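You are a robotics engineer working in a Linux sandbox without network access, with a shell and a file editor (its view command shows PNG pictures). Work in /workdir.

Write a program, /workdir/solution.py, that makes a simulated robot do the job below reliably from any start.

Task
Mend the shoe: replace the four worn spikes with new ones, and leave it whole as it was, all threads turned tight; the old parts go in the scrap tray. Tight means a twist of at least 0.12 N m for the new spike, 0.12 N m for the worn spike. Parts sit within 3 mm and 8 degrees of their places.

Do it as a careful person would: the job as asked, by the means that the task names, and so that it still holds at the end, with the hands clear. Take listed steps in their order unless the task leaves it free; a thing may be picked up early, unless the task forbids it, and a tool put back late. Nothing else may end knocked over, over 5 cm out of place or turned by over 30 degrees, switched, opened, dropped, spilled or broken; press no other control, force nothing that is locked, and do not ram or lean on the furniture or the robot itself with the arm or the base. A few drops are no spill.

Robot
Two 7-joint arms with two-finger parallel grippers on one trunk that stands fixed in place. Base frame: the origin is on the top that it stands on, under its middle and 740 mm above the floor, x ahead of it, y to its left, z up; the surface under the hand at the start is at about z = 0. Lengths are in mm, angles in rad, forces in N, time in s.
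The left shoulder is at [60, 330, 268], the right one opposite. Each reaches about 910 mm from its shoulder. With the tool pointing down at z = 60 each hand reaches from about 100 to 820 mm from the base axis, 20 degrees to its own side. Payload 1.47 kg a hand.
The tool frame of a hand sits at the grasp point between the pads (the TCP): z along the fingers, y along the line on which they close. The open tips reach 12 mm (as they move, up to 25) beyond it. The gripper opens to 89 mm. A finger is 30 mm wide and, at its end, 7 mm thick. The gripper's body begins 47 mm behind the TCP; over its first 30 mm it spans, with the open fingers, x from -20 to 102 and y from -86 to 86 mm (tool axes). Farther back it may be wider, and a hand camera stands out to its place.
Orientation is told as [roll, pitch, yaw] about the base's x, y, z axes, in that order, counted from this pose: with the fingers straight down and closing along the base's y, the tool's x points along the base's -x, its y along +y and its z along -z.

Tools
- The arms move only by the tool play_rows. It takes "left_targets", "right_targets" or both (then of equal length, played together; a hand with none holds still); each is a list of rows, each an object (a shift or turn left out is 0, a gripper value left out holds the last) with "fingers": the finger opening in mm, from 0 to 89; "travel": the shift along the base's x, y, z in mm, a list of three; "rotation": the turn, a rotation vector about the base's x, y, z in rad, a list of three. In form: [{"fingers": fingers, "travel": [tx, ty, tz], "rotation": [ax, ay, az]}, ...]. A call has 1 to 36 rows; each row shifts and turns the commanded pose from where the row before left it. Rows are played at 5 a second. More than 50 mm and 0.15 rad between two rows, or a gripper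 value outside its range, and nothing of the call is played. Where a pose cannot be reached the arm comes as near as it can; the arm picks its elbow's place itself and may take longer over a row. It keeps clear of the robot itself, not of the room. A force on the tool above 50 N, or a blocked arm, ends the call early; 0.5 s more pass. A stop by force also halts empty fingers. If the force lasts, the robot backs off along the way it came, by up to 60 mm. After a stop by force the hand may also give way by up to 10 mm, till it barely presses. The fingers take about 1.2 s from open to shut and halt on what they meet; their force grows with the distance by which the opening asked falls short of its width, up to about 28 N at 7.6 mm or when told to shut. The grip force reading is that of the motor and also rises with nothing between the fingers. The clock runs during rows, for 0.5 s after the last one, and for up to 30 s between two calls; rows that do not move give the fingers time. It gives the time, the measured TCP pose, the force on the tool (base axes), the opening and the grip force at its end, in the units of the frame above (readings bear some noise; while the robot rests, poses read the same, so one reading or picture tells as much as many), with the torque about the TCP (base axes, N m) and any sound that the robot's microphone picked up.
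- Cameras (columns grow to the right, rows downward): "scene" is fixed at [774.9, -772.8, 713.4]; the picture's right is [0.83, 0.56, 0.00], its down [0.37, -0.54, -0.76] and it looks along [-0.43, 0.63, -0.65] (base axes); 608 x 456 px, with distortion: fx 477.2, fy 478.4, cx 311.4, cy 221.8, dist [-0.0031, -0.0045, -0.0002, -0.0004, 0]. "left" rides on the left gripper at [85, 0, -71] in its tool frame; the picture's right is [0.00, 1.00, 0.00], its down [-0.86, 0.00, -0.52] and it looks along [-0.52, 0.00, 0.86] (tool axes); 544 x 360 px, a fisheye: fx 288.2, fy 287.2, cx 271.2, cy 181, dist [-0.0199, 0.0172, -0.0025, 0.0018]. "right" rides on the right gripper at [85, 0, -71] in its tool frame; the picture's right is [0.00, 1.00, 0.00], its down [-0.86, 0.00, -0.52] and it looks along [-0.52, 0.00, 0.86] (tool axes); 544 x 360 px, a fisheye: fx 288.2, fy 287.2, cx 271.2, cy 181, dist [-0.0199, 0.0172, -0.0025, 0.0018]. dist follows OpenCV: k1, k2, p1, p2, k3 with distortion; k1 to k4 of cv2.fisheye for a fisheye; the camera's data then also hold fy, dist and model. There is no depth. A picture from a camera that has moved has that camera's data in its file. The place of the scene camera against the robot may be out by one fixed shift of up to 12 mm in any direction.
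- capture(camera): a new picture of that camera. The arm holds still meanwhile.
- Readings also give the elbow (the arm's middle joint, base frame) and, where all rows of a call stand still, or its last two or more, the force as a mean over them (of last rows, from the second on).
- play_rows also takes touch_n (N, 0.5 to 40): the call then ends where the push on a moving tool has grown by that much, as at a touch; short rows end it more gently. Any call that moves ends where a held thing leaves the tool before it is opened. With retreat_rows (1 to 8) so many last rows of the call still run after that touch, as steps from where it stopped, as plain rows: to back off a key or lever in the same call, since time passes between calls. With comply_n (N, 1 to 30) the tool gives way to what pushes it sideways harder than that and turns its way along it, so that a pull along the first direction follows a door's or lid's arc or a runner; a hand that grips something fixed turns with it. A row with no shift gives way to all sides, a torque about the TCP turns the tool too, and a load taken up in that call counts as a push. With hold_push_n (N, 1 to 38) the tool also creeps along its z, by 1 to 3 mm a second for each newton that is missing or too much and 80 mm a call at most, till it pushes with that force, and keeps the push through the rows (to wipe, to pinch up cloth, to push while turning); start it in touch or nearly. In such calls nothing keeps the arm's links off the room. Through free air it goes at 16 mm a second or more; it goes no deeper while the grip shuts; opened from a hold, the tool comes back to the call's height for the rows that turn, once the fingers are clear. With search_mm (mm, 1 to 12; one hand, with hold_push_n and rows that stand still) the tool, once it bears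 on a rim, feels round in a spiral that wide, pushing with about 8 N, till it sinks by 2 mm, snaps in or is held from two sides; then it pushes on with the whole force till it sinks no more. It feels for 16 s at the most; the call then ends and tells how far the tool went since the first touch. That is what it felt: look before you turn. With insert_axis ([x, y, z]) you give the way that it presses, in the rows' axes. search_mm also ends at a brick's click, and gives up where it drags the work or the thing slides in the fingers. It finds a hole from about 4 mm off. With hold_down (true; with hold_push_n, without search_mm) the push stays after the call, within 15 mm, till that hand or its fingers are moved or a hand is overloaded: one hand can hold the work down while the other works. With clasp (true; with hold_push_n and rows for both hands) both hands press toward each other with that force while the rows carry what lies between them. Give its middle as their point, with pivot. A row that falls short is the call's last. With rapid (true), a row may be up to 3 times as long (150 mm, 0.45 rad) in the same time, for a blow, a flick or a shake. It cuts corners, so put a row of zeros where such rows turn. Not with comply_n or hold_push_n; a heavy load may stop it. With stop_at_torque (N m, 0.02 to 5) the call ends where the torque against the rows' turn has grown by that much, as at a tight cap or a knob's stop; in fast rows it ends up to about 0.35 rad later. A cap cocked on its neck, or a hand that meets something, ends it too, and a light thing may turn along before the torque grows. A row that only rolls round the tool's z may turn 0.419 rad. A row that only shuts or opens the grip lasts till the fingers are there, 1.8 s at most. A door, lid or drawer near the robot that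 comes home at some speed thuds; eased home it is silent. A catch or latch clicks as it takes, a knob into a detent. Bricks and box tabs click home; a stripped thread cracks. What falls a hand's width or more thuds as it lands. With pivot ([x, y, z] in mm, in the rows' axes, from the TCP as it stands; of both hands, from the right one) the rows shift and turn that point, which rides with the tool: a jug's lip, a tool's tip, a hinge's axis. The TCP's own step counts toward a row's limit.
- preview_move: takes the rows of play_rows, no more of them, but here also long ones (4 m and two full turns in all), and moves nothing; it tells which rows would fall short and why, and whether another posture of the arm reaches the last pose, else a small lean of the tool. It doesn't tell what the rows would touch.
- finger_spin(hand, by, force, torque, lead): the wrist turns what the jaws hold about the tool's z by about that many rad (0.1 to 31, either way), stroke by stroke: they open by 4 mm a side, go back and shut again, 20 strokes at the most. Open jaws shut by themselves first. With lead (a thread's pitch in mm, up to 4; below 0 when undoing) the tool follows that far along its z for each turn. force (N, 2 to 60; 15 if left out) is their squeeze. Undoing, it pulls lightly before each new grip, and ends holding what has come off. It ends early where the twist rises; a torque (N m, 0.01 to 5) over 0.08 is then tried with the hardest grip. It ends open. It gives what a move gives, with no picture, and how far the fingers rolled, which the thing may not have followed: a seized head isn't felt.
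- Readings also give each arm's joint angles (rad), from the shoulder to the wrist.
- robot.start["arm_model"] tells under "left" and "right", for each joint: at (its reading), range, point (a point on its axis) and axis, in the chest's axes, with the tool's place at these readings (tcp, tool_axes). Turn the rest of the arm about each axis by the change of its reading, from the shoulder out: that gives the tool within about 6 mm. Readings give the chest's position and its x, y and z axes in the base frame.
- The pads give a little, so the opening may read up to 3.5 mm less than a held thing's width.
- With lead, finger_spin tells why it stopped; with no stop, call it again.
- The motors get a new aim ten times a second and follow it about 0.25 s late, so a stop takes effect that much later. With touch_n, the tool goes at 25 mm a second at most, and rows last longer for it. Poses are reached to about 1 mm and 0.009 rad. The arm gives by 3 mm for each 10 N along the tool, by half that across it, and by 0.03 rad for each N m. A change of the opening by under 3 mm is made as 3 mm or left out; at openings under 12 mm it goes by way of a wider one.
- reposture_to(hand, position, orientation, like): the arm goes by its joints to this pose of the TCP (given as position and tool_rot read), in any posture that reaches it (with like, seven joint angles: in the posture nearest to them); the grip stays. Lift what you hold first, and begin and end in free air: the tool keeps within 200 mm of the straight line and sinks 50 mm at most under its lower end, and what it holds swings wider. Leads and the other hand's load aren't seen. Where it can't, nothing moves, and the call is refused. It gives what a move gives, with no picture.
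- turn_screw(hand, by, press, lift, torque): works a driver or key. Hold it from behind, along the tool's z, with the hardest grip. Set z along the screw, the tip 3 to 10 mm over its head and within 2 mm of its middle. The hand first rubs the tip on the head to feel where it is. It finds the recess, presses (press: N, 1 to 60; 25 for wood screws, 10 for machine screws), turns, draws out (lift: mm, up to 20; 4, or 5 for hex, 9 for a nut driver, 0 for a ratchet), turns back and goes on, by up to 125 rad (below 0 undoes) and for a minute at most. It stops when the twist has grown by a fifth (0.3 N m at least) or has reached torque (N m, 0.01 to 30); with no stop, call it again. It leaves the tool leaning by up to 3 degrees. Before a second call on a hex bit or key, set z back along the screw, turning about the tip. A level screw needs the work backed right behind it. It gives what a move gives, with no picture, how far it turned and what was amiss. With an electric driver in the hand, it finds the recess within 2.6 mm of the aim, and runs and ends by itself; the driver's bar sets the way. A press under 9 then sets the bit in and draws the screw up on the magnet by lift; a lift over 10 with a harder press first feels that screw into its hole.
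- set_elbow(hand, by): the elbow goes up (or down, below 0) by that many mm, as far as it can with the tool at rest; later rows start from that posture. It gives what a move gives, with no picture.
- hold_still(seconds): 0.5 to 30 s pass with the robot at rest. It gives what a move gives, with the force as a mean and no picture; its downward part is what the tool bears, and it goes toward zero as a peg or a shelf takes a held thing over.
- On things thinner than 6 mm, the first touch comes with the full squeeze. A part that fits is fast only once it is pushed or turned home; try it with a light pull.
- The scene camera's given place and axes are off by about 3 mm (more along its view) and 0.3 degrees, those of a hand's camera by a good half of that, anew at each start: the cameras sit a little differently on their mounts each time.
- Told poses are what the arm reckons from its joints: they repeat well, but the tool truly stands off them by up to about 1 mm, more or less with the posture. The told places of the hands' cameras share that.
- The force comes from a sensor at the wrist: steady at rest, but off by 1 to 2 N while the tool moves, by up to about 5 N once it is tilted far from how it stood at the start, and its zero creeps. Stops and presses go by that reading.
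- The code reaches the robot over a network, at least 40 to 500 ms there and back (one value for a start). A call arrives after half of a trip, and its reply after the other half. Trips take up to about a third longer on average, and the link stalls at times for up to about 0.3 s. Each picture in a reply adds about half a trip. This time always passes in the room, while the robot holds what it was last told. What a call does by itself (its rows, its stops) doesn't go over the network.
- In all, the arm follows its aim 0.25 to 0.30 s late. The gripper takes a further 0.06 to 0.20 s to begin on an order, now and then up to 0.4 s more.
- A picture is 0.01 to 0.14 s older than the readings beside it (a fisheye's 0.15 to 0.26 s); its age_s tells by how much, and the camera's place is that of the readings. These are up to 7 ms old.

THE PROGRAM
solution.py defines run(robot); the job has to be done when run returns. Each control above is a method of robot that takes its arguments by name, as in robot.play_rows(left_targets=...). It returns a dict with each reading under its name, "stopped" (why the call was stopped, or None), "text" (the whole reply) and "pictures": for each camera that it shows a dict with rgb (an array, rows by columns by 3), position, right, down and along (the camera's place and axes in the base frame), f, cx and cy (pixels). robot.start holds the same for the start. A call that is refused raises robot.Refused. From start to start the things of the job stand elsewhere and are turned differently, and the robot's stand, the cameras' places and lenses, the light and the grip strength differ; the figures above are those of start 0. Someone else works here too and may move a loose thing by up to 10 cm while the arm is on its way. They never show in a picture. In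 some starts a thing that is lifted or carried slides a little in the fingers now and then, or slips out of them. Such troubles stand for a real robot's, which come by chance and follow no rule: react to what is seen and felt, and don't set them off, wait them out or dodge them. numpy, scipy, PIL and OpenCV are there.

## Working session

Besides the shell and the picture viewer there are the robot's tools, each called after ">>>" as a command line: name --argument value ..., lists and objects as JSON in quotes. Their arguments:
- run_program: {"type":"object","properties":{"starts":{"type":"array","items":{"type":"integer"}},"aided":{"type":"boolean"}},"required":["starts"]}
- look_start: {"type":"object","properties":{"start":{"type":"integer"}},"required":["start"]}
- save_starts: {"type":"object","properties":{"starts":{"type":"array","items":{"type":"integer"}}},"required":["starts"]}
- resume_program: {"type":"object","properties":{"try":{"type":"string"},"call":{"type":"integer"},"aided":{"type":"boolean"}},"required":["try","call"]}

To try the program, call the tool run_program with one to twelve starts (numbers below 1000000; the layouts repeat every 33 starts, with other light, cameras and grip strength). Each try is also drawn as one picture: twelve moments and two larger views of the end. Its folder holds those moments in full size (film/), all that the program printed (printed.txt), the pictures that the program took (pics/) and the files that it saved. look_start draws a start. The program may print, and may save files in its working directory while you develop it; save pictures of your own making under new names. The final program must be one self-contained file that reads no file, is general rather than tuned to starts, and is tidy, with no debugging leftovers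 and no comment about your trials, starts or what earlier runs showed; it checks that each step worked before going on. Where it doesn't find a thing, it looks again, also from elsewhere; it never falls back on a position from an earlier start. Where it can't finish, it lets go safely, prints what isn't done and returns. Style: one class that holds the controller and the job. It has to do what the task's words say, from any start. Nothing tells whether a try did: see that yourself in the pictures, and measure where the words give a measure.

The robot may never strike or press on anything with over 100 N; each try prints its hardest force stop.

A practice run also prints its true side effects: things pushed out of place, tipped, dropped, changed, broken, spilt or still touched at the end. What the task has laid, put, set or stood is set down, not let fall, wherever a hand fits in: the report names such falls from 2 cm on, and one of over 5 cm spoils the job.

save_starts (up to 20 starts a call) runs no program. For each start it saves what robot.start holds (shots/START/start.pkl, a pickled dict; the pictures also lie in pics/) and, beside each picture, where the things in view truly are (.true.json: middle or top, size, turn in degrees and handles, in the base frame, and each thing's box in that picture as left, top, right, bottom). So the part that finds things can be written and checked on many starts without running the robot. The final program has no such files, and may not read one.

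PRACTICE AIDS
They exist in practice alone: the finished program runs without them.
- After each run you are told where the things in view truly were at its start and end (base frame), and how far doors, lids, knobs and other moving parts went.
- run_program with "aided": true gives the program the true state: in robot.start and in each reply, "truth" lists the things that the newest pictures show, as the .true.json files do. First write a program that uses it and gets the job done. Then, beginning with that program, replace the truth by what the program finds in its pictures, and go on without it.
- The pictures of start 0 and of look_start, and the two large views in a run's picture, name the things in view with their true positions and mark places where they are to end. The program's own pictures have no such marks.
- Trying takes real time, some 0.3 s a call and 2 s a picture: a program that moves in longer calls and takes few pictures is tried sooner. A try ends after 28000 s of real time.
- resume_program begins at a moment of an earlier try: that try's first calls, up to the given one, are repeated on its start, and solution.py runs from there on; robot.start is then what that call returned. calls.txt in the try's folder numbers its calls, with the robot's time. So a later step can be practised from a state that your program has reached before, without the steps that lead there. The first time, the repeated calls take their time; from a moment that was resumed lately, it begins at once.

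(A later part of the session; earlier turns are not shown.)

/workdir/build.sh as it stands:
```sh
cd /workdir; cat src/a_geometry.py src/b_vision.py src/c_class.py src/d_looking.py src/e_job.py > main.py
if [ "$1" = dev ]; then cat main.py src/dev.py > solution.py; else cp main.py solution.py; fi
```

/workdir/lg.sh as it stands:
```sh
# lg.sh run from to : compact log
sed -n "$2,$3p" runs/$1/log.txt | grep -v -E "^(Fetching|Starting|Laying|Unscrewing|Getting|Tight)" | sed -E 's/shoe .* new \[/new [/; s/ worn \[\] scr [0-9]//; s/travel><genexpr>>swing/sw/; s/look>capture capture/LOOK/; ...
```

>>> run_program --starts '[121,55,88]' --aided true

```text
start 121: the program ran to its end; ended at 1096 s after 476 calls; force stops 0; side effects: none; picture: runs/034_start121/film.png
truly, at the start (base frame, mm): new spike middle [89.0, -163.0, 7.0], turned -53.0 degrees; new spike middle [217.0, 130.0, 141.0], turned -90.0 degrees; new spike middle [162.0, 78.0, 141.0], turned -90.0 degrees; new spike middle [69.0, 122.0, 7.0], turned 14.0 degrees; new spike middle [167.0, -22.0, 141.0], turned -90.0 degrees; new spike middle [218.0, -22.0, 141.0], turned -90.0 degrees; new spike middle [272.0, -314.0, 11.0], turned -50.0 degrees; worn spike middle [186.0, 176.0, 140.0], turned -90.0 degrees; worn spike middle [158.0, 130.0, 140.0], turned -90.0 degrees; worn spike middle [218.0, 78.0, 140.0], turned -90.0 degrees; worn spike middle [193.0, -72.0, 140.0], turned -90.0 degrees; scrap top [218.0, 247.0, 4.0], turned 38.0 degrees; scrap tray middle [218.0, 247.0, 15.0], turned 38.0 degrees
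truly, at the end (base frame, mm): new spike middle [158.0, 130.0, 141.0], turned 129.0 degrees; new spike middle [218.0, 78.0, 141.0], turned -91.0 degrees; new spike middle [217.0, 130.0, 141.0], turned -90.0 degrees; new spike middle [162.0, 78.0, 141.0], turned -90.0 degrees; new spike middle [193.0, -72.0, 141.0], turned -23.0 degrees; new spike middle [167.0, -22.0, 141.0], turned -90.0 degrees; new spike middle [218.0, -22.0, 141.0], turned -90.0 degrees; new spike middle [186.0, 176.0, 141.0], turned 8.0 degrees; worn spike middle [266.0, 244.0, 10.0], turned -90.0 degrees; worn spike middle [221.0, 235.0, 11.0], turned 124.0 degrees; worn spike middle [197.0, 274.0, 10.0], turned 165.0 degrees; worn spike middle [247.0, 274.0, 10.0], turned 165.0 degrees; scrap top [218.0, 249.0, 4.0], turned 38.0 degrees
  That failed: no hand can get there.
  That failed: no hand can get there.
Checking the work.
Done: 4 spikes replaced and tight, the worn ones are in the tray.
sim time 1095.5 calls 476 cpu 120

start 55: the program ran to its end; ended at 877 s after 394 calls; force stops 0; side effects: none; picture: runs/034_start55/film.png
truly, at the start (base frame, mm): new spike middle [118.0, -51.0, 7.0], turned 88.0 degrees; new spike middle [89.0, -163.0, 7.0], turned -53.0 degrees; new spike middle [217.0, 130.0, 141.0], turned -90.0 degrees; new spike middle [162.0, 78.0, 141.0], turned -90.0 degrees; new spike middle [69.0, 122.0, 7.0], turned 14.0 degrees; new spike middle [167.0, -22.0, 141.0], turned -90.0 degrees; new spike middle [218.0, -22.0, 141.0], turned -90.0 degrees; new spike middle [272.0, -314.0, 11.0], turned -50.0 degrees; worn spike middle [186.0, 176.0, 140.0], turned -90.0 degrees; worn spike middle [158.0, 130.0, 140.0], turned -90.0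 degrees; worn spike middle [218.0, 78.0, 140.0], turned -90.0 degrees; worn spike middle [193.0, -72.0, 140.0], turned -90.0 degrees; scrap top [218.0, 247.0, 4.0], turned 38.0 degrees; scrap tray middle [218.0, 247.0, 15.0], turned 38.0 degrees
truly, at the end (base frame, mm): new spike middle [218.0, 78.0, 141.0], turned 65.0 degrees; new spike middle [158.0, 130.0, 141.0], turned -15.0 degrees; new spike middle [217.0, 130.0, 141.0], turned -90.0 degrees; new spike middle [162.0, 78.0, 141.0], turned -90.0 degrees; new spike middle [193.0, -72.0, 141.0], turned -21.0 degrees; new spike middle [167.0, -22.0, 141.0], turned -90.0 degrees; new spike middle [218.0, -22.0, 141.0], turned -90.0 degrees; new spike middle [186.0, 176.0, 141.0], turned 144.0 degrees; worn spike middle [211.0, 287.0, 10.0], turned 86.0 degrees; worn spike middle [225.0, 234.0, 10.0], turned -64.0 degrees; worn spike middle [191.0, 247.0, 10.0], turned 93.0 degrees; worn spike middle [247.0, 268.0, 10.0], turned -105.0 degrees; scrap top [218.0, 247.0, 4.0], turned 38.0 degrees
  That failed: the arm has no room for a move.
Checking the work.
Done: 4 spikes replaced and tight, the worn ones are in the tray.
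sim time 877.0 calls 394 cpu 66

start 88: the program ran to its end; ended at 799 s after 406 calls; force stops 0; side effects: none; picture: runs/034_start88/film.png
truly, at the start (base frame, mm): new spike middle [118.0, -51.0, 7.0], turned 88.0 degrees; new spike middle [89.0, -163.0, 7.0], turned -53.0 degrees; new spike middle [217.0, 130.0, 141.0], turned -90.0 degrees; new spike middle [162.0, 78.0, 141.0], turned -90.0 degrees; new spike middle [69.0, 122.0, 7.0], turned 14.0 degrees; new spike middle [167.0, -22.0, 141.0], turned -90.0 degrees; new spike middle [218.0, -22.0, 141.0], turned -90.0 degrees; new spike middle [272.0, -314.0, 11.0], turned -50.0 degrees; worn spike middle [186.0, 176.0, 140.0], turned -90.0 degrees; worn spike middle [158.0, 130.0, 140.0], turned -90.0 degrees; worn spike middle [218.0, 78.0, 140.0], turned -90.0 degrees; worn spike middle [193.0, -72.0, 140.0], turned -90.0 degrees; scrap top [218.0, 247.0, 4.0], turned 38.0 degrees; scrap tray middle [218.0, 247.0, 15.0], turned 38.0 degrees; spike block middle [277.0, -242.0, 8.0], turned -73.0 degrees
truly, at the end (base frame, mm): new spike middle [218.0, 78.0, 141.0], turned -71.0 degrees; new spike middle [158.0, 130.0, 141.0], turned 14.0 degrees; new spike middle [217.0, 130.0, 141.0], turned -90.0 degrees; new spike middle [162.0, 78.0, 141.0], turned -90.0 degrees; new spike middle [193.0, -72.0, 141.0], turned 2.0 degrees; new spike middle [167.0, -22.0, 141.0], turned -90.0 degrees; new spike middle [218.0, -22.0, 141.0], turned -90.0 degrees; new spike middle [186.0, 176.0, 141.0], turned 68.0 degrees; worn spike middle [193.0, 250.0, 11.0], turned 92.0 degrees; worn spike middle [216.0, 219.0, 10.0], turned 51.0 degrees; worn spike middle [266.0, 243.0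, 10.0], turned 135.0 degrees; worn spike middle [223.0, 275.0, 10.0], turned 150.0 degrees; scrap top [218.0, 247.0, 4.0], turned 38.0 degrees
Checking the work.
Done: 4 spikes replaced and tight, the worn ones are in the tray.
sim time 799.4 calls 406 cpu 61
```

```bash
cd /workdir && sh build.sh && for d in runs/034_* ; do echo $d; grep -n -E "shove|failed" $d/log.txt | sed -E 's/; the commanded pose.*//; s/ Tz [-0-9.]+//' | cut -c1-200 | grep -v "release"; done
```

```text
runs/034_start121
164:126 fetch>shove r 1x{'fingers': 88.0}  t 294.6 p [108.5, -55.4, 189.4] r [0.0, -0.002, 0.522] F [0.8, 0.1, -0.1] w 88.0  
166:128 fetch>shove>move r 14x{'travel': [-0.02, -0.02, -9.97]} {'touch_n': 10.0} t 303.8 p [122.5, -81.2, 33.8] r [0.002, -0.401, 0.012] F [0.4, 0.3, 0.2] w 88.0  
167:129 fetch>shove>feel_toward r 10x{'travel': [0.01, -0.06, -1.39]} {'touch_n': 3.0} t 306.8 p [122.5, -82.7, 19.9] r [0.0, -0.401, 0.021] F [0.6, 0.0, 0.2] w 88.0  
168:130 fetch>shove r 12x{'travel': [0.0, -2.92, 0.0]} {'touch_n': 12} t 310.1 p [122.3, -117.5, 19.7] r [0.0, -0.401, 0.021] F [0.5, 0.3, 0.0] w 88.0  
169:131 fetch>shove>move r 2x{'travel': [0.0, 0.0, 6.0]} {'touch_n': 10.0} t 311.5 p [122.9, -117.6, 31.5] r [0.0, -0.401, 0.021] F [0.6, 0.3, 0.0] w 88.0  
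170:132 fetch>shove>move r 4x{'travel': [-0.08, 8.95, 0.6]} {'touch_n': 10.0} t 313.9 p [122.4, -80.9, 34.0] r [0.0, -0.401, 0.021] F [0.7, 0.0, 0.2] w 88.0  
171:133 fetch>shove>move r 14x{'travel': [0.04, -0.04, 9.96]} {'touch_n': 10.0} t 320.4 p [122.0, -81.4, 174.3] r [-0.004, -0.394, 0.031] F [0.5, 0.2, -0.2] w 88.0  
485:  That failed: no hand can get there.
507:  That failed: no hand can get there.
525:388 fetch>shove r 1x{'fingers': 88.0}  t 897.6 p [291.1, -254.2, 121.1] r [0.502, -0.002, 2.616] F [0.1, -0.2, -0.6] w 88.4  
529:392 fetch>shove>move r 6x{'travel': [-3.52, 6.41, -6.79]} {'touch_n': 10.0} t 908.1 p [249.3, -333.3, 36.1] r [-0.002, 0.826, -1.072] F [0.0, 0.1, -0.4] w 88.4  
530:393 fetch>shove>feel_toward r 10x{'travel': [-0.01, 0.02, -1.39]} {'touch_n': 3.0} t 911.2 p [249.3, -333.1, 23.5] r [0.0, 0.827, -1.081] F [0.1, 0.1, -0.3] w 88.4  ["stopped in row 10 (right hand
531:394 fetch>shove r 7x{'travel': [-2.76, -0.74, 0.0]} {'touch_n': 12} t 913.5 p [229.3, -337.9, 24.0] r [0.0, 0.827, -1.081] F [0.5, 0.2, 0.5] w 88.4  
532:395 fetch>shove>move r 2x{'travel': [0.0, 0.0, 6.0]} {'touch_n': 10.0} t 914.9 p [229.4, -338.0, 35.8] r [0.0, 0.827, -1.081] F [0.4, 0.3, -0.3] w 88.4  
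533:396 fetch>shove>move r 3x{'travel': [6.6, 1.62, 0.12]} {'touch_n': 10.0} t 916.7 p [249.7, -332.9, 35.3] r [-0.004, 0.827, -1.072] F [-0.1, 0.2, -0.2] w 88.4  
534:397 fetch>shove>move r 7x{'travel': [2.94, -5.53, 5.94]} {'touch_n': 10.0} t 920.0 p [269.8, -371.8, 77.6] r [-0.002, 0.827, -1.072] F [0.2, 0.2, -0.5] w 88.4  
runs/034_start55
183:145 fetch>shove l 1x{'fingers': 0}  t 331.8 p [-554.0, 455.5, 299.2] r [0.223, -0.387, -2.703] F [-0.2, -0.5, 1.7] w 0.0  
190:152 fetch>shove>move l 15x{'travel': [0.03, -0.01, -9.36]} {'touch_n': 10.0} t 356.5 p [120.3, -41.0, 45.4] r [0.532, -0.406, -0.026] F [-1.6, 0.3, -2.4] w 0.0  
191:153 fetch>shove>feel_toward l 9x{'travel': [0.04, -0.05, -1.49]} {'touch_n': 3.0} t 359.2 p [120.1, -41.5, 31.8] r [0.531, -0.398, -0.026] F [-1.3, 0.5, -2.4] w 0.0  
192:154 fetch>shove l 12x{'travel': [-0.75, -2.82, 0.0]} {'touch_n': 12} t 362.6 p [112.7, -70.1, 32.2] r [0.531, -0.398, -0.026] F [-1.0, 0.4, -2.3] w 0.0  
193:  That failed: the arm has no room for a move.
402:316 fetch>shove l 1x{'fingers': 88.0}  t 699.4 p [291.4, -303.0, 135.6] r [-0.002, -0.304, -2.62] F [-0.4, 0.3, 1.1] w 88.1  
405:319 fetch>shove>move l 6x{'travel': [-0.15, 0.52, -9.94]} {'touch_n': 10.0} t 710.1 p [245.9, -333.6, 29.9] r [0.002, 0.049, -1.263] F [-0.2, 0.0, 0.3] w 88.1  
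406:320 fetch>shove>feel_toward l 10x{'travel': [-0.07, -0.01, -1.41]} {'touch_n': 3.0} t 713.1 p [244.5, -334.1, 16.1] r [0.002, 0.049, -1.263] F [-0.5, 0.5, 0.0] w 88.1  
407:321 fetch>shove l 12x{'travel': [-2.82, -0.75, 0.0]} {'touch_n': 12} t 716.4 p [216.1, -341.8, 16.8] r [0.002, 0.049, -1.263] F [-0.4, 0.6, 0.1] w 88.1  
408:322 fetch>shove>move l 2x{'travel': [0.0, 0.0, 6.0]} {'touch_n': 10.0} t 717.9 p [216.1, -341.9, 28.4] r [0.002, 0.049, -1.263] F [-0.8, 0.3, 0.0] w 88.1  
409:323 fetch>shove>move l 4x{'travel': [7.28, 2.06, 0.34]} {'touch_n': 10.0} t 720.0 p [245.4, -333.2, 30.2] r [-0.007, 0.049, -1.255] F [-0.6, 0.4, -0.3] w 88.1  
410:324 fetch>shove>move l 6x{'travel': [0.12, -0.6, 9.87]} {'touch_n': 10.0} t 723.4 p [245.3, -336.9, 89.4] r [0.002, 0.058, -1.255] F [-0.3, 0.1, 0.1] w 88.1  
runs/034_start88
```

```bash
cd /workdir && for d in runs/033_* runs/034_* ; do echo $d; grep -E "start_thread" $d/log.txt | grep -v -E ">move " | sed -E 's/; the commanded pose.*//; s/insert>start_thread>//; s/ r \[[^]]*\] F/ F/; s/\{.travel.: //; s/ t [0-9.]+ p \[[-0-9.]+, [-0-9.]+, / z /; s/stopped in row.*/STOP/; s/[0-9]+x.*\} +z/ z/' | cut -c1-90 | awk '{printf "%s | ", $0} /first_turn>twist/{printf "\n      "} /fingers|w 3[0-9]/{print ""}' | sed -E 's/ Tz [-0-9.]+//g; s/start_thread>//g; s/ +/ /g' | cut -c1-330; done | head -90
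```

```text
runs/033_start121
73 feel_toward r z 166.0] F [0.2, -0.7, 0.3] w 24.8 ["STOP | 74 first_turn r z 166.0] F [-1.5, -3.9, 3.9] w 24.8 | 75 first_turn>twist r z 165.0] F [3.4, -7.4, 7.0] w 24.8 | 
 76 lifts_off r z 165.0] F [6.1, -2.5, -3.2] w 24.8 | 77 lifts_off r z 165.0] F [7.6, -0.1, -8.0] w 24.8 | 78 lifts_off r z 167.0] F [0.6, 0.0, -0.1] w 35.6 | 
190 feel_toward l z 166.5] F [0.3, 0.3, 0.5] w 24.5 ["STOP | 191 first_turn l z 166.5] F [2.5, 0.1, 2.7] w 24.5 | 192 first_turn>twist l z 165.3] F [4.8, -4.5, 3.1] w 24.5 | 
 193 lifts_off l z 165.4] F [6.6, -7.3, -6.0] w 24.5 | 194 lifts_off l z 165.5] F [0.1, 0.1, 0.2] w 36.0 | 
299 feel_toward r z 167.0] F [0.3, -0.6, 0.6] w 23.9 ["STOP | 300 first_turn r z 167.0] F [-0.2, -2.2, 2.8] w 23.9 | 301 first_turn>twist r z 165.8] F [0.5, -3.2, 4.5] w 23.9 | 
 302 lifts_off r z 165.8] F [3.7, 1.2, -4.7] w 23.9 | 303 lifts_off r z 166.1] F [0.5, -0.2, -0.3] w 36.0 | 
runs/033_start46
76 feel_toward l z 166.1] F [0.0, 0.1, 0.1] w 24.8 ["STOP | 77 first_turn l z 166.1] F [-1.1, 0.9, 2.6] w 24.8 | 78 first_turn>twist l z 165.3] F [-5.1, 2.7, 6.0] w 24.8 | 
 79 lifts_off l z 165.4] F [-2.9, -0.2, -4.2] w 24.8 | 80 lifts_off l z 165.8] F [0.1, 0.1, -0.1] w 35.5 | 
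165 feel_toward l z 167.1] F [-0.4, 0.1, 0.2] w 24.5 ["STOP | 166 first_turn l z 167.1] F [-1.2, 0.0, 2.3] w 24.5 | 167 first_turn>twist l z 166.0] F [-4.1, -2.4, 5.1] w 24.5 | 
 168 lifts_off l z 166.0] F [1.1, -2.1, -5.0] w 24.5 | 169 lifts_off l z 166.6] F [-0.3, 0.3, -0.6] w 36.0 | 
242 feel_toward l z 166.9] F [0.0, 0.4, -0.2] w 24.0 ["STOP | 243 first_turn l z 166.9] F [-1.0, -0.2, 2.1] w 24.0 | 244 first_turn>twist l z 165.7] F [-1.2, -0.3, 5.4] w 24.0 | 
 245 lifts_off l z 165.7] F [1.6, 1.5, -6.1] w 24.0 | 246 lifts_off l z 166.1] F [-0.1, 0.3, -0.5] w 36.0 | 
322 feel_toward l z 166.6] F [0.3, -0.6, -0.4] w 24.8 ["STOP | 323 first_turn l z 166.6] F [-0.9, -0.9, 2.0] w 24.8 | 324 first_turn>twist l z 165.3] F [-2.5, -4.4, 5.7] w 24.8 | 
 325 lifts_off l z 165.3] F [0.2, -2.7, -4.6] w 24.8 | 326 lifts_off l z 166.5] F [0.0, 0.1, -0.4] w 35.5 | 
runs/033_start53
77 feel_toward l z 167.8] F [-0.6, 0.0, -0.3] w 24.4 ["STOP | 78 first_turn l z 167.8] F [-1.3, 0.7, 2.3] w 24.4 | 79 first_turn>twist l z 167.1] F [0.9, 2.3, 5.2] w 24.4 | 
 80 lifts_off l z 167.1] F [3.7, 0.5, -4.9] w 24.4 | 81 lifts_off l z 168.0] F [-0.4, 0.0, -0.1] w 36.0 | 
174 feel_toward l z 166.3] F [-1.4, -0.6, -0.3] w 24.8 ["STOP | 175 first_turn l z 166.3] F [-2.2, 0.0, 1.9] w 24.8 | 176 first_turn>twist l z 165.3] F [-2.8, 0.2, 4.4] w 24.8 | 
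 177 lifts_off l z 165.3] F [2.0, -0.9, -5.2] w 24.8 | 178 lifts_off l z 166.0] F [-0.3, -0.2, -0.4] w 35.6 | 
257 feel_toward l z 165.9] F [0.1, -0.2, -0.3] w 24.4 ["STOP | 258 first_turn l z 166.0] F [-1.1, 0.2, 2.1] w 24.4 | 259 first_turn>twist l z 165.0] F [-2.5, -0.5, 4.4] w 24.4 | 
 260 lifts_off l z 165.0] F [4.4, -3.2, -5.2] w 24.4 | 261 lifts_off l z 165.7] F [0.0, 0.0, -0.1] w 36.0 | 
397 feel_toward l z 168.8] F [0.2, 0.1, -0.1] w 24.0 ["STOP | 398 first_turn l z 168.8] F [0.5, -2.3, 1.7] w 24.0 | 399 first_turn>twist l z 167.7] F [-4.4, -1.7, 5.8] w 24.0 | 
 400 lifts_off l z 167.7] F [-0.8, -2.1, -4.3] w 24.0 | 401 lifts_off l z 168.2] F [0.0, 0.3, -0.5] w 36.0 | 
runs/033_start59
72 feel_toward l z 166.9] F [0.1, -3.1, -0.8] w 24.8 ["STOP | 73 first_turn l z 166.9] F [0.0, -2.3, 1.1] w 24.8 | 74 first_turn>twist l z 165.8] F [-0.3, -6.0, 1.9] w 24.8 | 
 75 lifts_off l z 165.8] F [-0.9, -8.9, -5.3] w 24.8 | 76 lifts_off l z 166.3] F [0.2, 0.2, -0.1] w 36.4 | 
173 feel_toward l z 166.9] F [0.7, -2.5, -1.5] w 24.1 ["STOP | 174 first_turn l z 166.9] F [0.2, -2.7, 1.6] w 24.1 | 175 first_turn>twist l z 166.1] F [-0.3, -2.3, 1.4] w 24.1 | 
 176 lifts_off l z 166.1] F [-0.1, -5.4, -6.6] w 24.1 | 177 lifts_off l z 167.1] F [0.4, 0.3, -0.4] w 36.0 | 
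251 feel_toward l z 166.4] F [2.3, -0.2, -1.8] w 24.8 ["STOP | 252 first_turn l z 166.4] F [3.6, 1.1, 1.1] w 24.8 | 253 first_turn>twist l z 165.5] F [4.2, 1.1, 1.6] w 24.8 | 
 254 lifts_off l z 165.5] F [5.1, -2.8, -5.2] w 24.8 | 255 lifts_off l z 166.4] F [0.6, 0.0, -0.4] w 36.0 | 
357 feel_toward l z 166.9] F [-1.0, -0.4, 0.4] w 24.1 ["STOP | 358 first_turn l z 166.9] F [-0.8, 0.7, 2.1] w 24.1 | 359 first_turn>twist l z 166.0] F [-2.0, -1.1, 3.7] w 24.1 | 
 360 lifts_off l z 166.0] F [0.4, -5.8, -5.7] w 24.1 | 361 lifts_off l z 166.0] F [0.2, -0.2, -0.2] w 36.0 | 
runs/034_start121
65 feel_toward r z 166.2] F [0.1, 0.4, 0.1] w 24.8 ["STOP | 66 first_turn r z 166.2] F [-0.5, -0.7, 2.5] w 24.8 | 67 first_turn>twist r z 165.3] F [3.8, -6.9, 6.7] w 24.8 | 
 68 lifts_off r z 165.3] F [6.6, -1.7, -3.2] w 24.8 | 69 lifts_off r z 165.3] F [8.0, 0.7, -8.1] w 24.8 | 70 lifts_off r z 167.1] F [0.9, 0.5, -0.2] w 35.6 | 
173 feel_toward r z 166.6] F [0.7, 0.1, 0.3] w 24.8 ["STOP | 174 first_turn r z 166.6] F [0.4, -0.9, 2.8] w 24.8 | 175 first_turn>twist r z 165.5] F [-0.8, -4.1, 6.6] w 24.8 | 
 176 lifts_off r z 165.5] F [1.4, 3.1, -5.2] w 24.8 | 177 lifts_off r z 166.4] F [0.6, 0.0, 0.2] w 36.0 | 
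264 feel_toward r z 166.6] F [0.0, -0.2, -0.1] w 23.9 ["STOP | 265 first_turn r z 166.6] F [0.1, -0.9, 2.5] w 23.9 | 266 first_turn>twist r z 165.6] F [-0.2, -1.7, 4.7] w 23.9 | 
 267 lifts_off r z 165.6] F [0.9, 2.2, -4.4] w 23.9 | 268 lifts_off r z 166.5] F [0.2, 0.0, -0.1] w 36.0 | 
441 feel_toward r z 166.7] F [0.0, -0.1, 0.1] w 24.8 ["STOP | 442 first_turn r z 166.7] F [-0.1, -1.4, 2.4] w 24.8 | 443 first_turn>twist r z 165.6] F [-0.1, -5.3, 4.8] w 24.8 | 
 444 lifts_off r z 165.6] F [1.0, -2.1, -3.4] w 24.8 | 445 lifts_off r z 165.6] F [2.1, -1.0, -12.0] w 24.8 | 446 lifts_off r z 166.8] F [-0.3, 0.3, -0.5] w 35.6 | 
runs/034_start55
83 feel_toward r z 167.1] F [0.6, 0.7, 0.6] w 24.8 ["STOP | 84 first_turn r z 167.1] F [0.1, -0.4, 2.9] w 24.8 | 85 first_turn>twist r z 166.2] F [-0.6, -4.5, 6.4] w 24.8 | 
 86 lifts_off r z 166.2] F [2.3, -1.3, -3.8] w 24.8 | 87 lifts_off r z 167.1] F [0.2, -0.1, 0.3] w 35.5 | 
176 feel_toward l z 166.3] F [0.4, -2.3, -2.0] w 24.5 ["STOP | 177 first_turn l z 166.8] F [0.3, -2.3, 0.5] w 24.5 | 178 first_turn>twist l z 165.3] F [0.1, -3.5, 2.0] w 24.5 | 
 179 lifts_off l z 165.3] F [2.1, -6.3, -7.5] w 24.5 | 180 lifts_off l z 166.4] F [-0.5, 0.7, 0.3] w 36.0 | 
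252 feel_toward l z 165.3] F [-0.6, -0.5, 0.9] w 24.8 ["STOP | 253 first_turn l z 165.4] F [0.1, -2.5, 1.9] w 24.8 | 254 first_turn>twist l z 164.5] F [-7.3, -6.1, 3.4] w 24.8 | 
 255 lifts_off l z 164.5] F [-4.3, -11.0, -5.9] w 24.8 | 256 lifts_off l z 164.8] F [-0.5, 0.1, 0.4] w 36.4 | 
361 feel_toward l z 167.0] F [-0.7, 2.1, 0.7] w 24.8 ["STOP | 362 first_turn l z 167.0] F [-1.5, 1.6, 2.7] w 24.8 | 363 first_turn>twist l z 165.9] F [-2.4, 2.2, 5.5] w 24.8 | 
 364 lifts_off l z 165.9] F [1.3, -1.1, -4.9] w 24.8 | 365 lifts_off l z 166.9] F [-0.6, 0.2, 0.1] w 35.5 | 
runs/034_start88
77 feel_toward r z 167.5] F [-0.4, 0.4, -0.2] w 24.9 ["STOP | 78 first_turn r z 166.4] F [-0.3, -0.5, 0.4] w 24.9 | 79 first_turn>twist r z 165.8] F [6.2, -3.7, 2.8] w 24.9 | 
 80 lifts_off r z 165.8] F [8.0, 1.2, -6.9] w 24.9 | 81 lifts_off r z 166.9] F [-0.3, -0.3, -0.3] w 35.6 | 
184 feel_toward l z 167.5] F [-0.7, 0.6, 0.5] w 24.4 ["STOP | 185 first_turn l z 167.5] F [-1.2, 4.5, 4.2] w 24.1 | 186 first_turn>twist l z 166.3] F [-0.1, -5.3, 3.0] w 24.1 | 
 187 lifts_off l z 166.3] F [1.9, -7.7, -6.6] w 24.1 | 188 lifts_off l z 166.3] F [0.0, 0.3, 0.3] w 36.1 | 
269 feel_toward l z 165.1] F [1.2, 0.3, 0.6] w 24.9 ["STOP | 270 first_turn l z 165.1] F [0.5, 1.6, 3.1] w 24.9 | 271 first_turn>twist l z 163.8] F [-1.2, 4.6, 7.1] w 24.9 | 
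 272 lifts_off l z 163.8] F [0.5, 2.1, -3.5] w 24.9 | 273 lifts_off l z 164.9] F [0.7, 0.3, -0.1] w 36.4 | 
373 feel_toward r z 166.8] F [0.2, 0.4, 0.4] w 24.9 ["STOP | 374 first_turn r z 166.8] F [0.1, -1.0, 2.6] w 24.9 | 375 first_turn>twist r z 165.9] F [-0.5, 0.3, 4.1] w 24.9 | 
 376 lifts_off r z 165.9] F [0.1, 5.6, -3.6] w 24.9 | 377 lifts_off r z 167.1] F [-0.4, -0.1, 0.2] w 35.6 | 
```

```bash
cd /workdir && sh lg.sh 034_start121 470 560 200 | grep -v "swing>reposture"; echo; sh lg.sh 034_start55 188 225 220
```

```text
365 look_at>LOOK right
   new [[271, -317, 7]]
367 look_at>LOOK right
   new [[270, -312, 7]]
   locate 1 [ 272.36 -313.05   10.43] tilt 47 misfit 0.089 floor 0.0 truth [272, -314, 11] tilt 51 err [ 0.36  0.95 -0.57]
369 look_at>LOOK right
   new [[271, -317, 7]]
   locate 2 [ 272.47 -312.86   10.85] tilt 52 misfit 0.091 floor 0.0 truth [272, -314, 11] tilt 51 err [ 0.47  1.14 -0.15]
  That failed: no hand can get there.
370 back_off>release r 1x{'fingers': 36.0}  t 862.0 p [284.8, -291.7, 135.5] F [0.1, -0.1, -0.4] w 35.6  
371 back_off>release r 1x{'fingers': 36.0}  t 863.1 p [284.8, -291.7, 135.5] F [0.1, 0, -0.4] w 35.6  
372 back_off>LOOK scene
   new []
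373 back_off>LOOK right
   new [[271, -317, 7]]
== FAILED
== fetching a new spike for socket 8
375 look_at>LOOK right
   new [[272, -303, 23]]
   locate 1 [ 272.28 -290.55   29.34] tilt 25 misfit 0.154 floor 16.0 truth [272, -314, 11] tilt 51 err [ 0.28 23.45 18.34]
377 look_at>LOOK right
   new [[270, -315, 7]]
   locate 2 [ 271.2  -313.52    9.53] tilt 40 misfit 0.165 floor 0.0 truth [272, -314, 11] tilt 51 err [-0.8   0.48 -1.47]
379 look_at>LOOK right
   new [[269, -309, 7]]
   locate 3 [ 271.51 -312.09    9.64] tilt 41 misfit 0.151 floor 0.0 truth [272, -314, 11] tilt 51 err [-0.49  1.91 -1.36]
  That failed: no hand can get there.
380 back_off>release r 1x{'fingers': 36.0}  t 881.9 p [300.8, -365.1, 121.8] F [0.2, 0, -0.3] w 35.6  
381 back_off>release r 1x{'fingers': 36.0}  t 883.0 p [300.8, -365.1, 121.8] F [0.2, 0.1, -0.2] w 35.6  
382 back_off>LOOK scene
   new []
383 back_off>LOOK right
   new [[269, -309, 7]]
== FAILED
== fetching a new spike for socket 8
385 look_at>LOOK right
   new [[271, -312, 7]]
   locate 1 [ 272.56 -313.46   10.51] tilt 48 misfit 0.077 floor 0.0 truth [272, -314, 11] tilt 51 err [ 0.56  0.54 -0.49]
387 look_at>LOOK right
   new [[270, -315, 7]]
   locate 2 [ 272.39 -313.46   10.09] tilt 44 misfit 0.106 floor 0.0 truth [272, -314, 11] tilt 51 err [ 0.39  0.54 -0.91]
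388 fetch>shove r 1x{'fingers': 88.0}  t 897.6 p [291.1, -254.2, 121.1] F [0.1, -0.2, -0.6] w 88.4  
392 fetch>shove>move r 6x{'travel': [-3.52, 6.41, -6.79]} {'touch_n': 10.0} t 908.1 p [249.3, -333.3, 36.1] F [0, 0.1, -0.4] w 88.4  
393 fetch>shove>feel_toward r 10x{'travel': [-0.01, 0.02, -1.39]} {'touch_n': 3.0} t 911.2 p [249.3, -333.1, 23.5] F [0.1, 0.1, -0.3] w 88.4  ["stopped in row 10 (right hand): touch
394 fetch>shove r 7x{'travel': [-2.76, -0.74, 0]} {'touch_n': 12} t 913.5 p [229.3, -337.9, 24] F [0.5, 0.2, 0.5] w 88.4  
395 fetch>shove>move r 2x{'travel': [0, 0, 6]} {'touch_n': 10.0} t 914.9 p [229.4, -338, 35.8] F [0.4, 0.3, -0.3] w 88.4  
396 fetch>shove>move r 3x{'travel': [6.6, 1.62, 0.12]} {'touch_n': 10.0} t 916.7 p [249.7, -332.9, 35.3] F [-0.1, 0.2, -0.2] w 88.4  
397 fetch>shove>move r 7x{'travel': [2.94, -5.53, 5.94]} {'touch_n': 10.0} t 920.0 p [269.8, -371.8, 77.6] F [0.2, 0.2, -0.5] w 88.4  
401 fetch>shove>release r 1x{'fingers': 36.0}  t 929.0 p [291.5, -254.6, 120.7] F [-0.4, -0.1, -0.7] w 36.4  
== fetching a new spike for socket 8
403 look_at>LOOK right
   new [[254, -322, 7]]
   locate 1 [ 256.87 -320.87    9.98] tilt 44 misfit 0.063 floor 0.0 truth [256, -321, 10] tilt 44 err [ 0.87  0.13 -0.02]
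405 look_at>LOOK right
   new [[257, -317, 7]]
   locate 2 [ 256.88 -320.59   10.31] tilt 46 misfit 0.081 floor 0.0 truth [256, -321, 10] tilt 44 err [0.88 0.41 0.31]
408 fetch>move r 3x{'travel': [-1.48, 4.86, -4.32]} {'touch_n': 10.0} t 946.7 p [273.8, -376.8, 67.7] F [0, 0.2, -0.2] w 36.4  
409 fetch>LOOK right
   new [[256, -320, 7]]
   locate 3 [ 256.47 -320.08    7.8 ] tilt 25 misfit 0.098 floor 0.0 truth [256, -321, 10] tilt 44 err [ 0.47  0.92 -2.2 ]
410 fetch>withdraw r 2x{'travel': [2.19, -7.36, 6.41]} {'touch_n': 10.0} t 950.5 p [277.7, -392.2, 80.5] F [0.1, 0, -0.6] w 36.4  
412 fetch>move r 1x{'travel': [-0.14, -0.19, -0], 'rotation': [0, 0, 0]} {'touch_n': 10.0} t 954.0 p [261.3, -331.9, 88.1] F [-0.2, 0.1, -0.2] w 36.4  
413 fetch>LOOK right
   new [[257, -321, 7]]
   locate 3 [ 256.56 -320.73    7.82] tilt 25 misfit 0.100 floor 0.0 truth [256, -321, 10] tilt 44 err [ 0.56  0.27 -2.18]

150 <genexpr>>swing>reposture l   t 347.7 p [69.3, -99.7, 285.1] F [-1, 0.1, -0.7] w 0.0 q [0.276, 0.487, 1.618, 1.77, -0.506, 1.686, -1.189] 
151 <genexpr>>swing>reposture l   t 349.8 p [120.2, -41.2, 186.4] F [-1.5, 0.3, -2.5] w 0.0 q [0.466, 0.604, 1.384, 1.929, -0.707, 1.827, -0.955] 
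152 fetch>shove>move l 15x{'travel': [0.03, -0.01, -9.36]} {'touch_n': 10.0} t 356.5 p [120.3, -41, 45.4] F [-1.6, 0.3, -2.4] w 0.0  
153 fetch>shove>feel_toward l 9x{'travel': [0.04, -0.05, -1.49]} {'touch_n': 3.0} t 359.2 p [120.1, -41.5, 31.8] F [-1.3, 0.5, -2.4] w 0.0  
154 fetch>shove l 12x{'travel': [-0.75, -2.82, 0]} {'touch_n': 12} t 362.6 p [112.7, -70.1, 32.2] F [-1, 0.4, -2.3] w 0.0  
  That failed: the arm has no room for a move.
155 back_off>withdraw l 3x{'travel': [0, 0, 6.67]} {'touch_n': 10.0} t 363.7 p [112.6, -70, 32.2] F [-1, 0.2, -2.4] w 0.0  ['left hand out of reach, approached as far as the arm can: row 1 (row 1: the arm would meet the 
156 back_off>release l 1x{'fingers': 36.0}  t 365.5 p [112.7, -70.2, 32.6] F [-1.1, 0.7, 0.1] w 36.0  
157 back_off>LOOK scene
   new [[88, -161, 7], [271, -310, 7], [113, -68, 7]]
158 back_off>LOOK left
   new [[93, -85, 7], [94, -160, 7], [271, -310, 7]]
== FAILED
== fetching a new spike for socket 5
159 <genexpr>>swing>reposture l   t 369.3 p [137.1, -68.3, 42] F [-20.2, -5.7, -11.2] w 35.2 q [0.646, 0.873, 1.072, 1.894, -0.878, 1.611, -0.86] 
160 <genexpr>>swing>reposture l   t 370.9 p [102, -81.7, 72.6] F [-1, 0.4, -1.7] w 36.0 q [0.527, 0.803, 1.227, 1.99, -0.841, 1.489, -0.497] 
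161 <genexpr>>swing>reposture l   t 373.1 p [92.5, -91.4, 190] F [-0.6, 0, -0.2] w 36.0 q [-0.134, 0.66, 1.813, 2.229, -0.693, 1.199, 0.466] 
162 look_at>LOOK left
   new [[87, -163, 7], [91, -85, 7], [271, -310, 7]]
   locate 1 [ 90.74 -85.68   7.  ] tilt 0 misfit 0.053 floor 0.0 truth [92, -85, 7] tilt 0 err [-1.26 -0.68  0.  ]
163 <genexpr>>swing>reposture l   t 375.9 p [90, -86, 110] F [-0.2, 0, 0] w 36.0 q [-0.01, 0.735, 1.597, 2.339, -0.888, 1.044, 0.052] 
164 fetch>move l 3x{'travel': [0.25, 0.11, -6.83]} {'touch_n': 10.0} t 377.7 p [91.2, -85.4, 88.8] F [-0.5, 0.1, 0.3] w 36.0  
165 fetch>LOOK left
   new [[88, -163, 7], [91, -84, 7], [271, -310, 7]]
   locate 2 [ 90.67 -85.35   7.  ] tilt 0 misfit 0.056 floor 0.0 truth [92, -85, 7] tilt 0 err [-1.33 -0.35  0.  ]
166 fetch>pick_up>move l 4x{'travel': [-0.13, 0.01, -9.82]} {'touch_n': 10.0} t 381.3 p [90.5, -85.6, 50.1] F [-0.9, 0.1, 0.5] w 36.0  
167 fetch>pick_up>feel_toward l 14x{'travel': [0.01, 0.02, -1.47]} {'touch_n': 5} t 385.0 p [90.9, -85.8, 29.3] F [-0.5, 0.1, 0.3] w 36.0  
168 fetch>pick_up>shut l 1x{'fingers': 0}  t 386.8 p [91, -85.7, 29.4] F [-0.6, 0.1, 0.4] w 24.5  
169 fetch>pick_up>withdraw l 9x{'travel': [0.01, -0.06, 8.89]} {'touch_n': 10.0} t 391.1 p [91.1, -86.4, 109.2] F [-0.5, 0, -0.1] w 24.5  
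170 look_in_hand>LOOK left
   new [[88, -163, 7], [271, -310, 7]]
   inside [-0.03  0.   22.4 ] axis [-0.  0. -1.] truth [92, -86, 87] tilt 0 err [-0.91 -0.23 -0.2 ]
== starting a new spike in socket 5
171 <genexpr>>swing>reposture l   t 394.6 p [92.6, -91.9, 189.7] F [-0.4, 0, 0.1] w 24.5 q [-0.134, 0.661, 1.812, 2.231, -0.695, 1.196, 0.464] 
172 <genexpr>>swing>reposture l   t 396.7 p [217.7, 78.4, 225.2] F [-0.8, 0.1, 0.1] w 24.5 q [-0.948, 1.075, 2.264, 2.525, -0.744, 1.508, -0.36] 
173 insert>move l 5x{'travel': [-0.1, 0.01, -8.56]} {'touch_n': 10.0} t 399.3 p [216.7, 78.4, 182.5] F [-0.4, 0.2, 0.3] w 24.5  
```

```bash
cd /workdir && cat src/d_looking.py
```

```text
    # ------------------------------------------------------------------------------------------- looking

    def capture(self, camera):
        time.sleep(0.3)  # a picture is older than the readings
        return read_picture(camera, self.robot.capture(camera=camera)["pictures"][camera], self.corrections[camera])

    def look(self, camera=None):
        view = self.capture(camera or self.hand)
        self.study(view)
        return view

    def look_at(self, point, unlike=(), ranges=(210, 270, 340), hands=None):
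        """Bring a hand's camera to see a point, from another side than the views in unlike."""
        hands = hands or self.free_hands()
        options, along = [], np.arange(20.0, 200, 12)
        blockers = np.concatenate([placed(SHOE, self.shoe), STAND])
        posts = [self.balls(hand, self.joints(hand))[self.arms[hand].link < 2] for hand in HANDS]
        posts = np.concatenate([MAST, *posts])
        for yaw, pitch, roll in product(np.arange(12) * np.pi / 6, (0, -0.3, -0.6, 0.35, 0.8), (0, 0.5, -0.5)):
            tool = tool_pose((0, 0, 0), yaw, pitch, roll)
            way = tool[:3, :3] @ (-0.34, 0, 0.94)
            line = point - along[:, None] * way
            clear = np.minimum(solid_distance(line, blockers), ball_distance(line, posts)) - np.minimum(16, along / 2)
            price = 0.6 * abs(pitch) + 0.8 * abs(roll) + np.clip(-clear.min(), 0, 16) / 2
            price += sum(4 * max(0, 1 - distance(way, unit(point - view.pose[:3, 3])) / 0.7) for view in unlike)
            options += [Record(pose=shifted(tool, point - far * way - tool[:3, :3] @ LENS), price=price + far / 130)
                        for far in ranges]
        self.go(self.plan(options, hands, approach=False))
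        return self.look()

    def study(self, view):
        """Bring all that is known of the shoe and the loose things up to date with a view."""
        view.depth = self.depth_map(view)
        self.track_sockets(view)
        for kind in self.boxes:
            self.track_box(view, kind)
        self.track_loose(view, "new")
        self.track_scrap(view)
        if self.strays():
            self.track_loose(view, "worn")

    def depth_map(self, view):
        """How far each pixel's ray gets before the robot or the shoe is in its way."""
        origin, ways = view.pose[:3, 3], rays(view, coarse_pixels(view))
        balls = [MAST] + [self.balls(hand, self.joints(hand)) for hand in HANDS]
        if self.held:
            balls.append([(*(self.tool() @ self.held.inside)[:3, 3], 18)])
        balls = np.concatenate(balls)
        balls = balls[distance(balls[:, :3], origin) > balls[:, 3] + 22]
        ahead = ways @ (balls[:, :3] - origin).T
        hit = (ahead > 0) & (distance(balls[:, :3], origin) ** 2 - ahead ** 2 < (balls[:, 3] + 4) ** 2)
        depth = np.where(hit, ahead, 9999).min(-1)
        solids = np.concatenate([placed(SHOE, self.shoe), STAND])
        for height in (SOLE - 1, 120, 100, 80, 60, 40):
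            far = (height - origin[2]) / np.minimum(ways[..., 2], -1e-3)
            inside = (far > 0) & (solid_distance(origin + far[..., None] * ways, solids) <= 0)
            depth = np.where(inside, np.minimum(depth, far), depth)
        return cv2.resize(depth.astype(np.float32), view.size, interpolation=cv2.INTER_NEAREST)

    def unhidden(self, view, points, border=8):
        columns, rows = np.clip(project(view, points), 0, np.array(view.size) - 1).astype(int).T
        return in_frame(view, points, border) & (view.depth[rows, columns] > distance(points, view.pose[:3, 3]) - 25)

    def plain_to_see(self, view, point):
        return self.unhidden(view, point + ROUND_ABOUT).all()

    def without_spikes(self, view, known, points):
        """A mask less the pixels that spikes at these points take up."""
        known = known.astype(np.uint8)
        for point in points:
            if in_frame(view, point, -60):
                pixels = project(view, point + 1.3 * SHAPES["new"].points).astype(np.int32)
                cv2.fillConvexPoly(known, cv2.convexHull(pixels), 0)
        return known > 0

    def spike_patch(self, view, kind, point):
        others = [other for other in self.loose[kind] + [self.socket_at(socket) for socket in range(len(SOCKETS))]
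                  if distance(other, point) > 22]
        known = view.depth > distance(point, view.pose[:3, 3]) - 25
        return cut_patch(view, kind, pose_at(point), self.without_spikes(view, known, others))

    def track_sockets(self, view):
        """Note what sits in each socket, then place the shoe and the cameras by all spikes seen so far."""
        found = [(point, kind) for kind in PRONG_TOP
                 for point, area in blobs(view, view.masks[kind], SEATED) if area > 150]
        for socket in range(len(SOCKETS)):
            place = self.socket_at(socket)
            if unit(view.pose[:3, 3] - place)[2] < 0.45 or not self.plain_to_see(view, place):
                continue
            fits = []
            for kind in PRONG_TOP:
                start = min([point for point, other in found if other == kind and distance(point, place) < 20],
                            key=lambda point: distance(point, place), default=None)
                for point in () if start is None else (start, place):
                    patch = self.spike_patch(view, kind, place)
                    fit = best_fit([patch], kind, spun(pose_at(point), 2), (8, 8, 0, 0, 0, 0, 1))
                    fits.append((fit.misfit, kind, fit.pose[:3, 3]))
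                    if fit.misfit < 0.15:
                        break
            misfit, kind, point = min(fits, key=lambda fit: fit[0], default=(1, None, None))
            if misfit < 0.45:
                self.seen[socket] = kind
            if misfit < 0.17 and self.state.get(socket) not in ("empty", "started", "amiss"):
                error = 0.2 + distance(point, view.pose[:3, 3]) / 400 + 5 * misfit
                self.sightings.append(Record(camera=view.camera, told=view.told, socket=socket, error=error,
                                             way=unit(carry(np.linalg.inv(view.pose), point))))
        if self.sightings:
            self.adjust()
            view.pose = view.told @ self.corrections[view.camera]

    def adjust(self):
        cameras = list(self.corrections)
        which, told, ways, sockets, errors = (np.array(column) for column in zip(*(
            (cameras.index(seen.camera), seen.told, seen.way, seen.socket, seen.error) for seen in self.sightings)))
        errors *= np.where(np.arange(len(errors))[::-1] < 12, 1, 1.6)  # the newest share the arm's present error
        mounts = [(7, 0.005) if camera == "scene" else (1.3, 0.003) for camera in cameras]
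        slack = np.append((30, 30, 0.1), np.repeat(mounts, 3))

        def unpacked(values):
            values = values * slack
            return (self.shoe @ pose_at((*values[:2], 0), values[2] * UP),
                    np.array([pose_at(six[:3], six[3:]) for six in values[3:].reshape(-1, 6)]))

        def misses(values):
            shoe, corrections = unpacked(values)
            poses = told @ corrections[which]
            spikes = carry(shoe, np.c_[SOCKETS[sockets], np.full(len(sockets), SEATED)])
            miss = np.cross(np.einsum("nab,nb->na", poses[:, :3, :3], ways), spikes - poses[:, :3, 3])
            return np.append(miss / errors[:, None], values)

        self.shoe, corrections = unpacked(least_squares(misses, np.zeros(len(slack)), loss="soft_l1", f_scale=2).x)
        self.corrections = dict(zip(cameras, corrections))

    def track_box(self, view, kind):
        """Follow the tray or the block. Either may have been moved, and one view seldom shows all of it."""
        old, middle = self.boxes[kind], SHAPES[kind].points[:, 2].max()
        origin, ground = view.pose[:3, 3], at_height(view, coarse_pixels(view), middle)
        near = (self.within_bench(ground) > 0) & (distance(ground, self.socket_at(3, 0)) < 650)
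        known = (full_size(view, near) > 0.5) & (view.depth > full_size(view, distance(ground, origin)) - 25)
        if kind == "tray":
            known &= cv2.dilate(view.masks["worn"].astype(np.uint8), np.ones((5, 5))) == 0

        def error(pose):
            sight, shown = origin - pose[:3, 3], self.unhidden(view, carry(pose, SHAPES[kind].points)).mean()
            return (1.5 + np.linalg.norm(sight) / 150) / max(unit(sight)[2] * shown ** 2, 0.01)

        def found(patches, point, likely):
            guesses = [pose_at(point, (heading(self.shoe) + k * np.pi / 6) * UP) for k in range(6)]
            guesses += [pose for pose in likely if pose is not None]
            return best_fit(patches, kind, guesses, (60, 60, 0, 0, 0, 0.5, 0), finish=3)

        def settled(patch, pose):
            return fit_pose([patch], kind, pose, (6, 6, 0, 0, 0, 0.1, 0))

        if old is not None and error(old) < 25 and settled(cut_patch(view, kind, old, known), old).misfit > 0.6:
            self.boxes[kind], self.box_patches[kind] = None, []
        spots = [spot for spot in blobs(view, view.masks[kind] & known, middle) if spot[1] > 3500]
        if not spots:
            return
        point = max(spots, key=lambda spot: spot[1])[0]
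        new = cut_patch(view, kind, pose_at(point), known)
        fit = found([new], point, [old])
        new.error, new.misfit = error(fit.pose) * (1 + 4 * fit.misfit), fit.misfit
        if new.misfit > 0.25 or new.error > 120:
            return
        patches = [new]
        if self.box_patches[kind]:
            best = self.box_patches[kind][0]
            both = found(self.box_patches[kind] + [new], fit.pose[:3, 3], [old, fit.pose]).pose
            now, then = settled(new, both), settled(best, both)
            if (max(now.misfit - new.misfit, then.misfit - best.misfit) < 0.1
                    and distance(now.pose[:3, 3], then.pose[:3, 3]) < new.error + best.error):
                patches, fit = patches + self.box_patches[kind], now if new.error < 1.3 * best.error else then
        self.boxes[kind], self.box_patches[kind] = fit.pose, sorted(patches, key=lambda patch: patch.error)[:3]

    def spikes_about(self, view, kind):
        """The spikes of one kind in a view that are neither in the shoe nor in the hand, as (point, floor)."""
        origin = view.pose[:3, 3]
        taken = [self.socket_at(socket) for socket in range(len(SOCKETS)) if self.state.get(socket) != "empty"]
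        taken += [(self.tool() @ self.held.inside)[:3, 3]] if self.held else []
        share = lambda floor: (origin[2] - floor - STEM_END) / (origin[2] - STEM_END)
        for point, area in blobs(view, view.masks[kind], STEM_END):
            way = unit(point - origin)
            if way[2] > -0.35 or np.linalg.norm(np.cross(taken - origin, way), axis=1).min() < 18:
                continue
            floor = next(floor for floor in (SOLE, BLOCK_SIZE[2], TRAY_FLOOR, 0.0)
                         if floor in self.floors(origin + share(floor) * (point - origin)))
            point, area = origin + share(floor) * (point - origin), area * share(floor) ** 2
            if 150 < area < 1300 and self.within_bench(point) > 0 and self.unhidden(view, point[None], 0)[0]:
                yield point, floor

    def track_loose(self, view, kind):
        """Renew the list of spikes of one kind that lie about; worn ones have the colour of the block."""
        boxes = np.concatenate([self.box_solid("block") + (0, 0, 0, 0, 0, 5, 0, 0), self.box_solid("tray")])
        found = [point for point, _ in self.spikes_about(view, kind)]
        hidden = [old for old in self.loose[kind]
                  if not self.plain_to_see(view, old) and all(distance(old, point) > 28 for point in found)]
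        self.loose[kind] = [point for point in found + hidden
                            if all(distance(point, other) > 15 for other in self.scrapped)
                            and (kind == "new" or all(outline_distance(point, box) > 0 for box in boxes))]

    def track_scrap(self, view):
        """Renew the list of worn spikes that lie in the tray."""
        def gone(point):
            sight = view.pose[:3, 3] - point
            if np.linalg.norm(sight) > 450 or unit(sight)[2] < 0.6 or not self.plain_to_see(view, point):
                return False
            columns, rows = project(view, point + ROUND_ABOUT).astype(int).T
            return not view.masks["worn"][rows, columns].any()

        self.scrapped = [point for point in self.scrapped if not gone(point)
                         and all(outline_distance(point, tray) < 0 for tray in self.box_solid("tray"))]
        for point, floor in self.spikes_about(view, "worn"):
            if (floor == TRAY_FLOOR and self.strays() and self.plain_to_see(view, point)
                    and all(distance(point, other) > 20 for other in self.scrapped)):
                self.scrapped.append(point)

    def search(self, found, what):
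        """Look about, from more and more places, till found() holds."""
        spots = [(x, side * 70) for x in (-200, -40) for side in (1, -1)] + [(70, 0), (200, 0), (-330, 0), (-480, 0)]
        spots += [(x, side * 240) for x in (-330, -80, 170) for side in (1, -1)] + [(400, 0)]
        spots = list(carry(self.shoe, [(x, y, STEM_END) for x, y in spots]))
        if self.last_place is not None:
            spots = [self.last_place] + sorted(spots, key=lambda spot: distance(spot, self.last_place))
        if not found():
            self.look("scene")
        for spot in spots:
            if found():
                return
            try:
                self.look_at(spot, ranges=(300, 380))
            except self.troubles as trouble:
                print(f"Looking for {what}: {trouble}.")
                self.withdraw()
        if not found():
            raise RuntimeError(f"{what} is nowhere to be seen")

    def locate(self, kind, near, views):
        """The pose of the loose spike nearest to a point, and the height of what it rests on."""
        point = min(self.loose[kind], key=lambda point: distance(point, near), default=None)
        if point is None or distance(point, near) > 45:
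            raise RuntimeError("the spike isn't where it was seen")
        patches = [self.spike_patch(view, kind, point) for view in views]
        sights = unit(np.array([point - view.pose[:3, 3] for view in views]))
        slack = (8, 8, 6 if distance(sights[:, None], sights).max() > 0.3 else 1, 0.3, 0.3, 0.3, 1)
        fit = best_fit(patches, kind, spun(pose_at(point)), slack[:3] + (0.04, 0.04, 0, 1))
        if fit.misfit > 0.065:
            turns = [angle * direction(side) for angle in (TIPPED, 1.0, 1.57, 2.15)
                     for side in np.arange(8) * np.pi / 4] + [(np.pi, 0, 0)]
            guesses = [guess for turn in turns for guess in spun(pose_at(point, turn), 2)]
            toppled = best_fit(patches, kind, guesses, slack)
            if toppled.misfit < 0.8 * fit.misfit - 0.005:
                fit = toppled
        if tilt(fit.pose) < 1.5 * TIPPED:  # so near to upright, it either stands or rests on its rim
            excess = tilt(fit.pose) - TIPPED * round(tilt(fit.pose) / TIPPED)
            righting = pose_at(turn=excess * unit(np.cross(fit.pose[:3, 2], UP) + 1e-9))
            fit.pose[:3, :3] = righting[:3, :3] @ fit.pose[:3, :3]
        low = lowest_point(kind, fit.pose)
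        fit.floor = min({0.0, *self.floors(fit.pose[:3, 3])}, key=lambda floor: abs(floor - low))
        if low < fit.floor + 5:
            way = fit.pose[:3, 3] - views[-1].pose[:3, 3]
            fit.pose = shifted(fit.pose, way * (fit.floor - low) / way[2])
        self.loose[kind] = [fit.pose[:3, 3] if other is point else other for other in self.loose[kind]]
        return fit

    def look_in_hand(self):
        """See whether the new spike has slid or turned between the pads, as far as one camera can tell."""
        view, tool = self.look(), self.tool()
        spike = tool @ self.held.inside
        sight = spike[:3, 3] - view.pose[:3, 3]
        beside = (rays(view, coarse_pixels(view)) * np.linalg.norm(sight) - sight) @ tool[:3, 1]
        between = full_size(view, np.abs(beside) < SPIKE_RADIUS + 1.5) > 0.5  # the pads mirror the spike
        others = self.loose["new"] + [self.socket_at(socket) for socket in self.sockets("tight", "sound")]
        patches = [cut_patch(view, "new", spike, self.without_spikes(view, between, others))]
        axes = np.transpose([unit(np.cross(tool[:3, 1], sight)), tool[:3, 1], unit(sight)])
        slack = (4, 1, 0, 0, 0.1, 0, 1)
        fit = best_fit(patches, "new", spun(spike), slack, axes)
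        if fit.misfit > 0.12:
            guesses = [guess for angle in np.arange(1, 12) * np.pi / 6 for guess in spun(shifted(
                pose_at(turn=angle * axes[:, 1]) @ shifted(spike, -spike[:3, 3]), spike[:3, 3]), 2)]
            turned = best_fit(patches, "new", guesses, slack, axes)
            fit = turned if turned.misfit < 0.6 * fit.misfit else fit
        if fit.misfit < 0.25 and distance(fit.pose[:3, 2], spike[:3, 2]) > 0.24:
            self.held.inside = np.linalg.inv(tool) @ fit.pose
        elif fit.misfit < 0.25 and distance(fit.pose[:3, 3], spike[:3, 3]) > 3:
            self.held.inside = np.linalg.inv(tool) @ shifted(spike, fit.pose[:3, 3] - spike[:3, 3])
```

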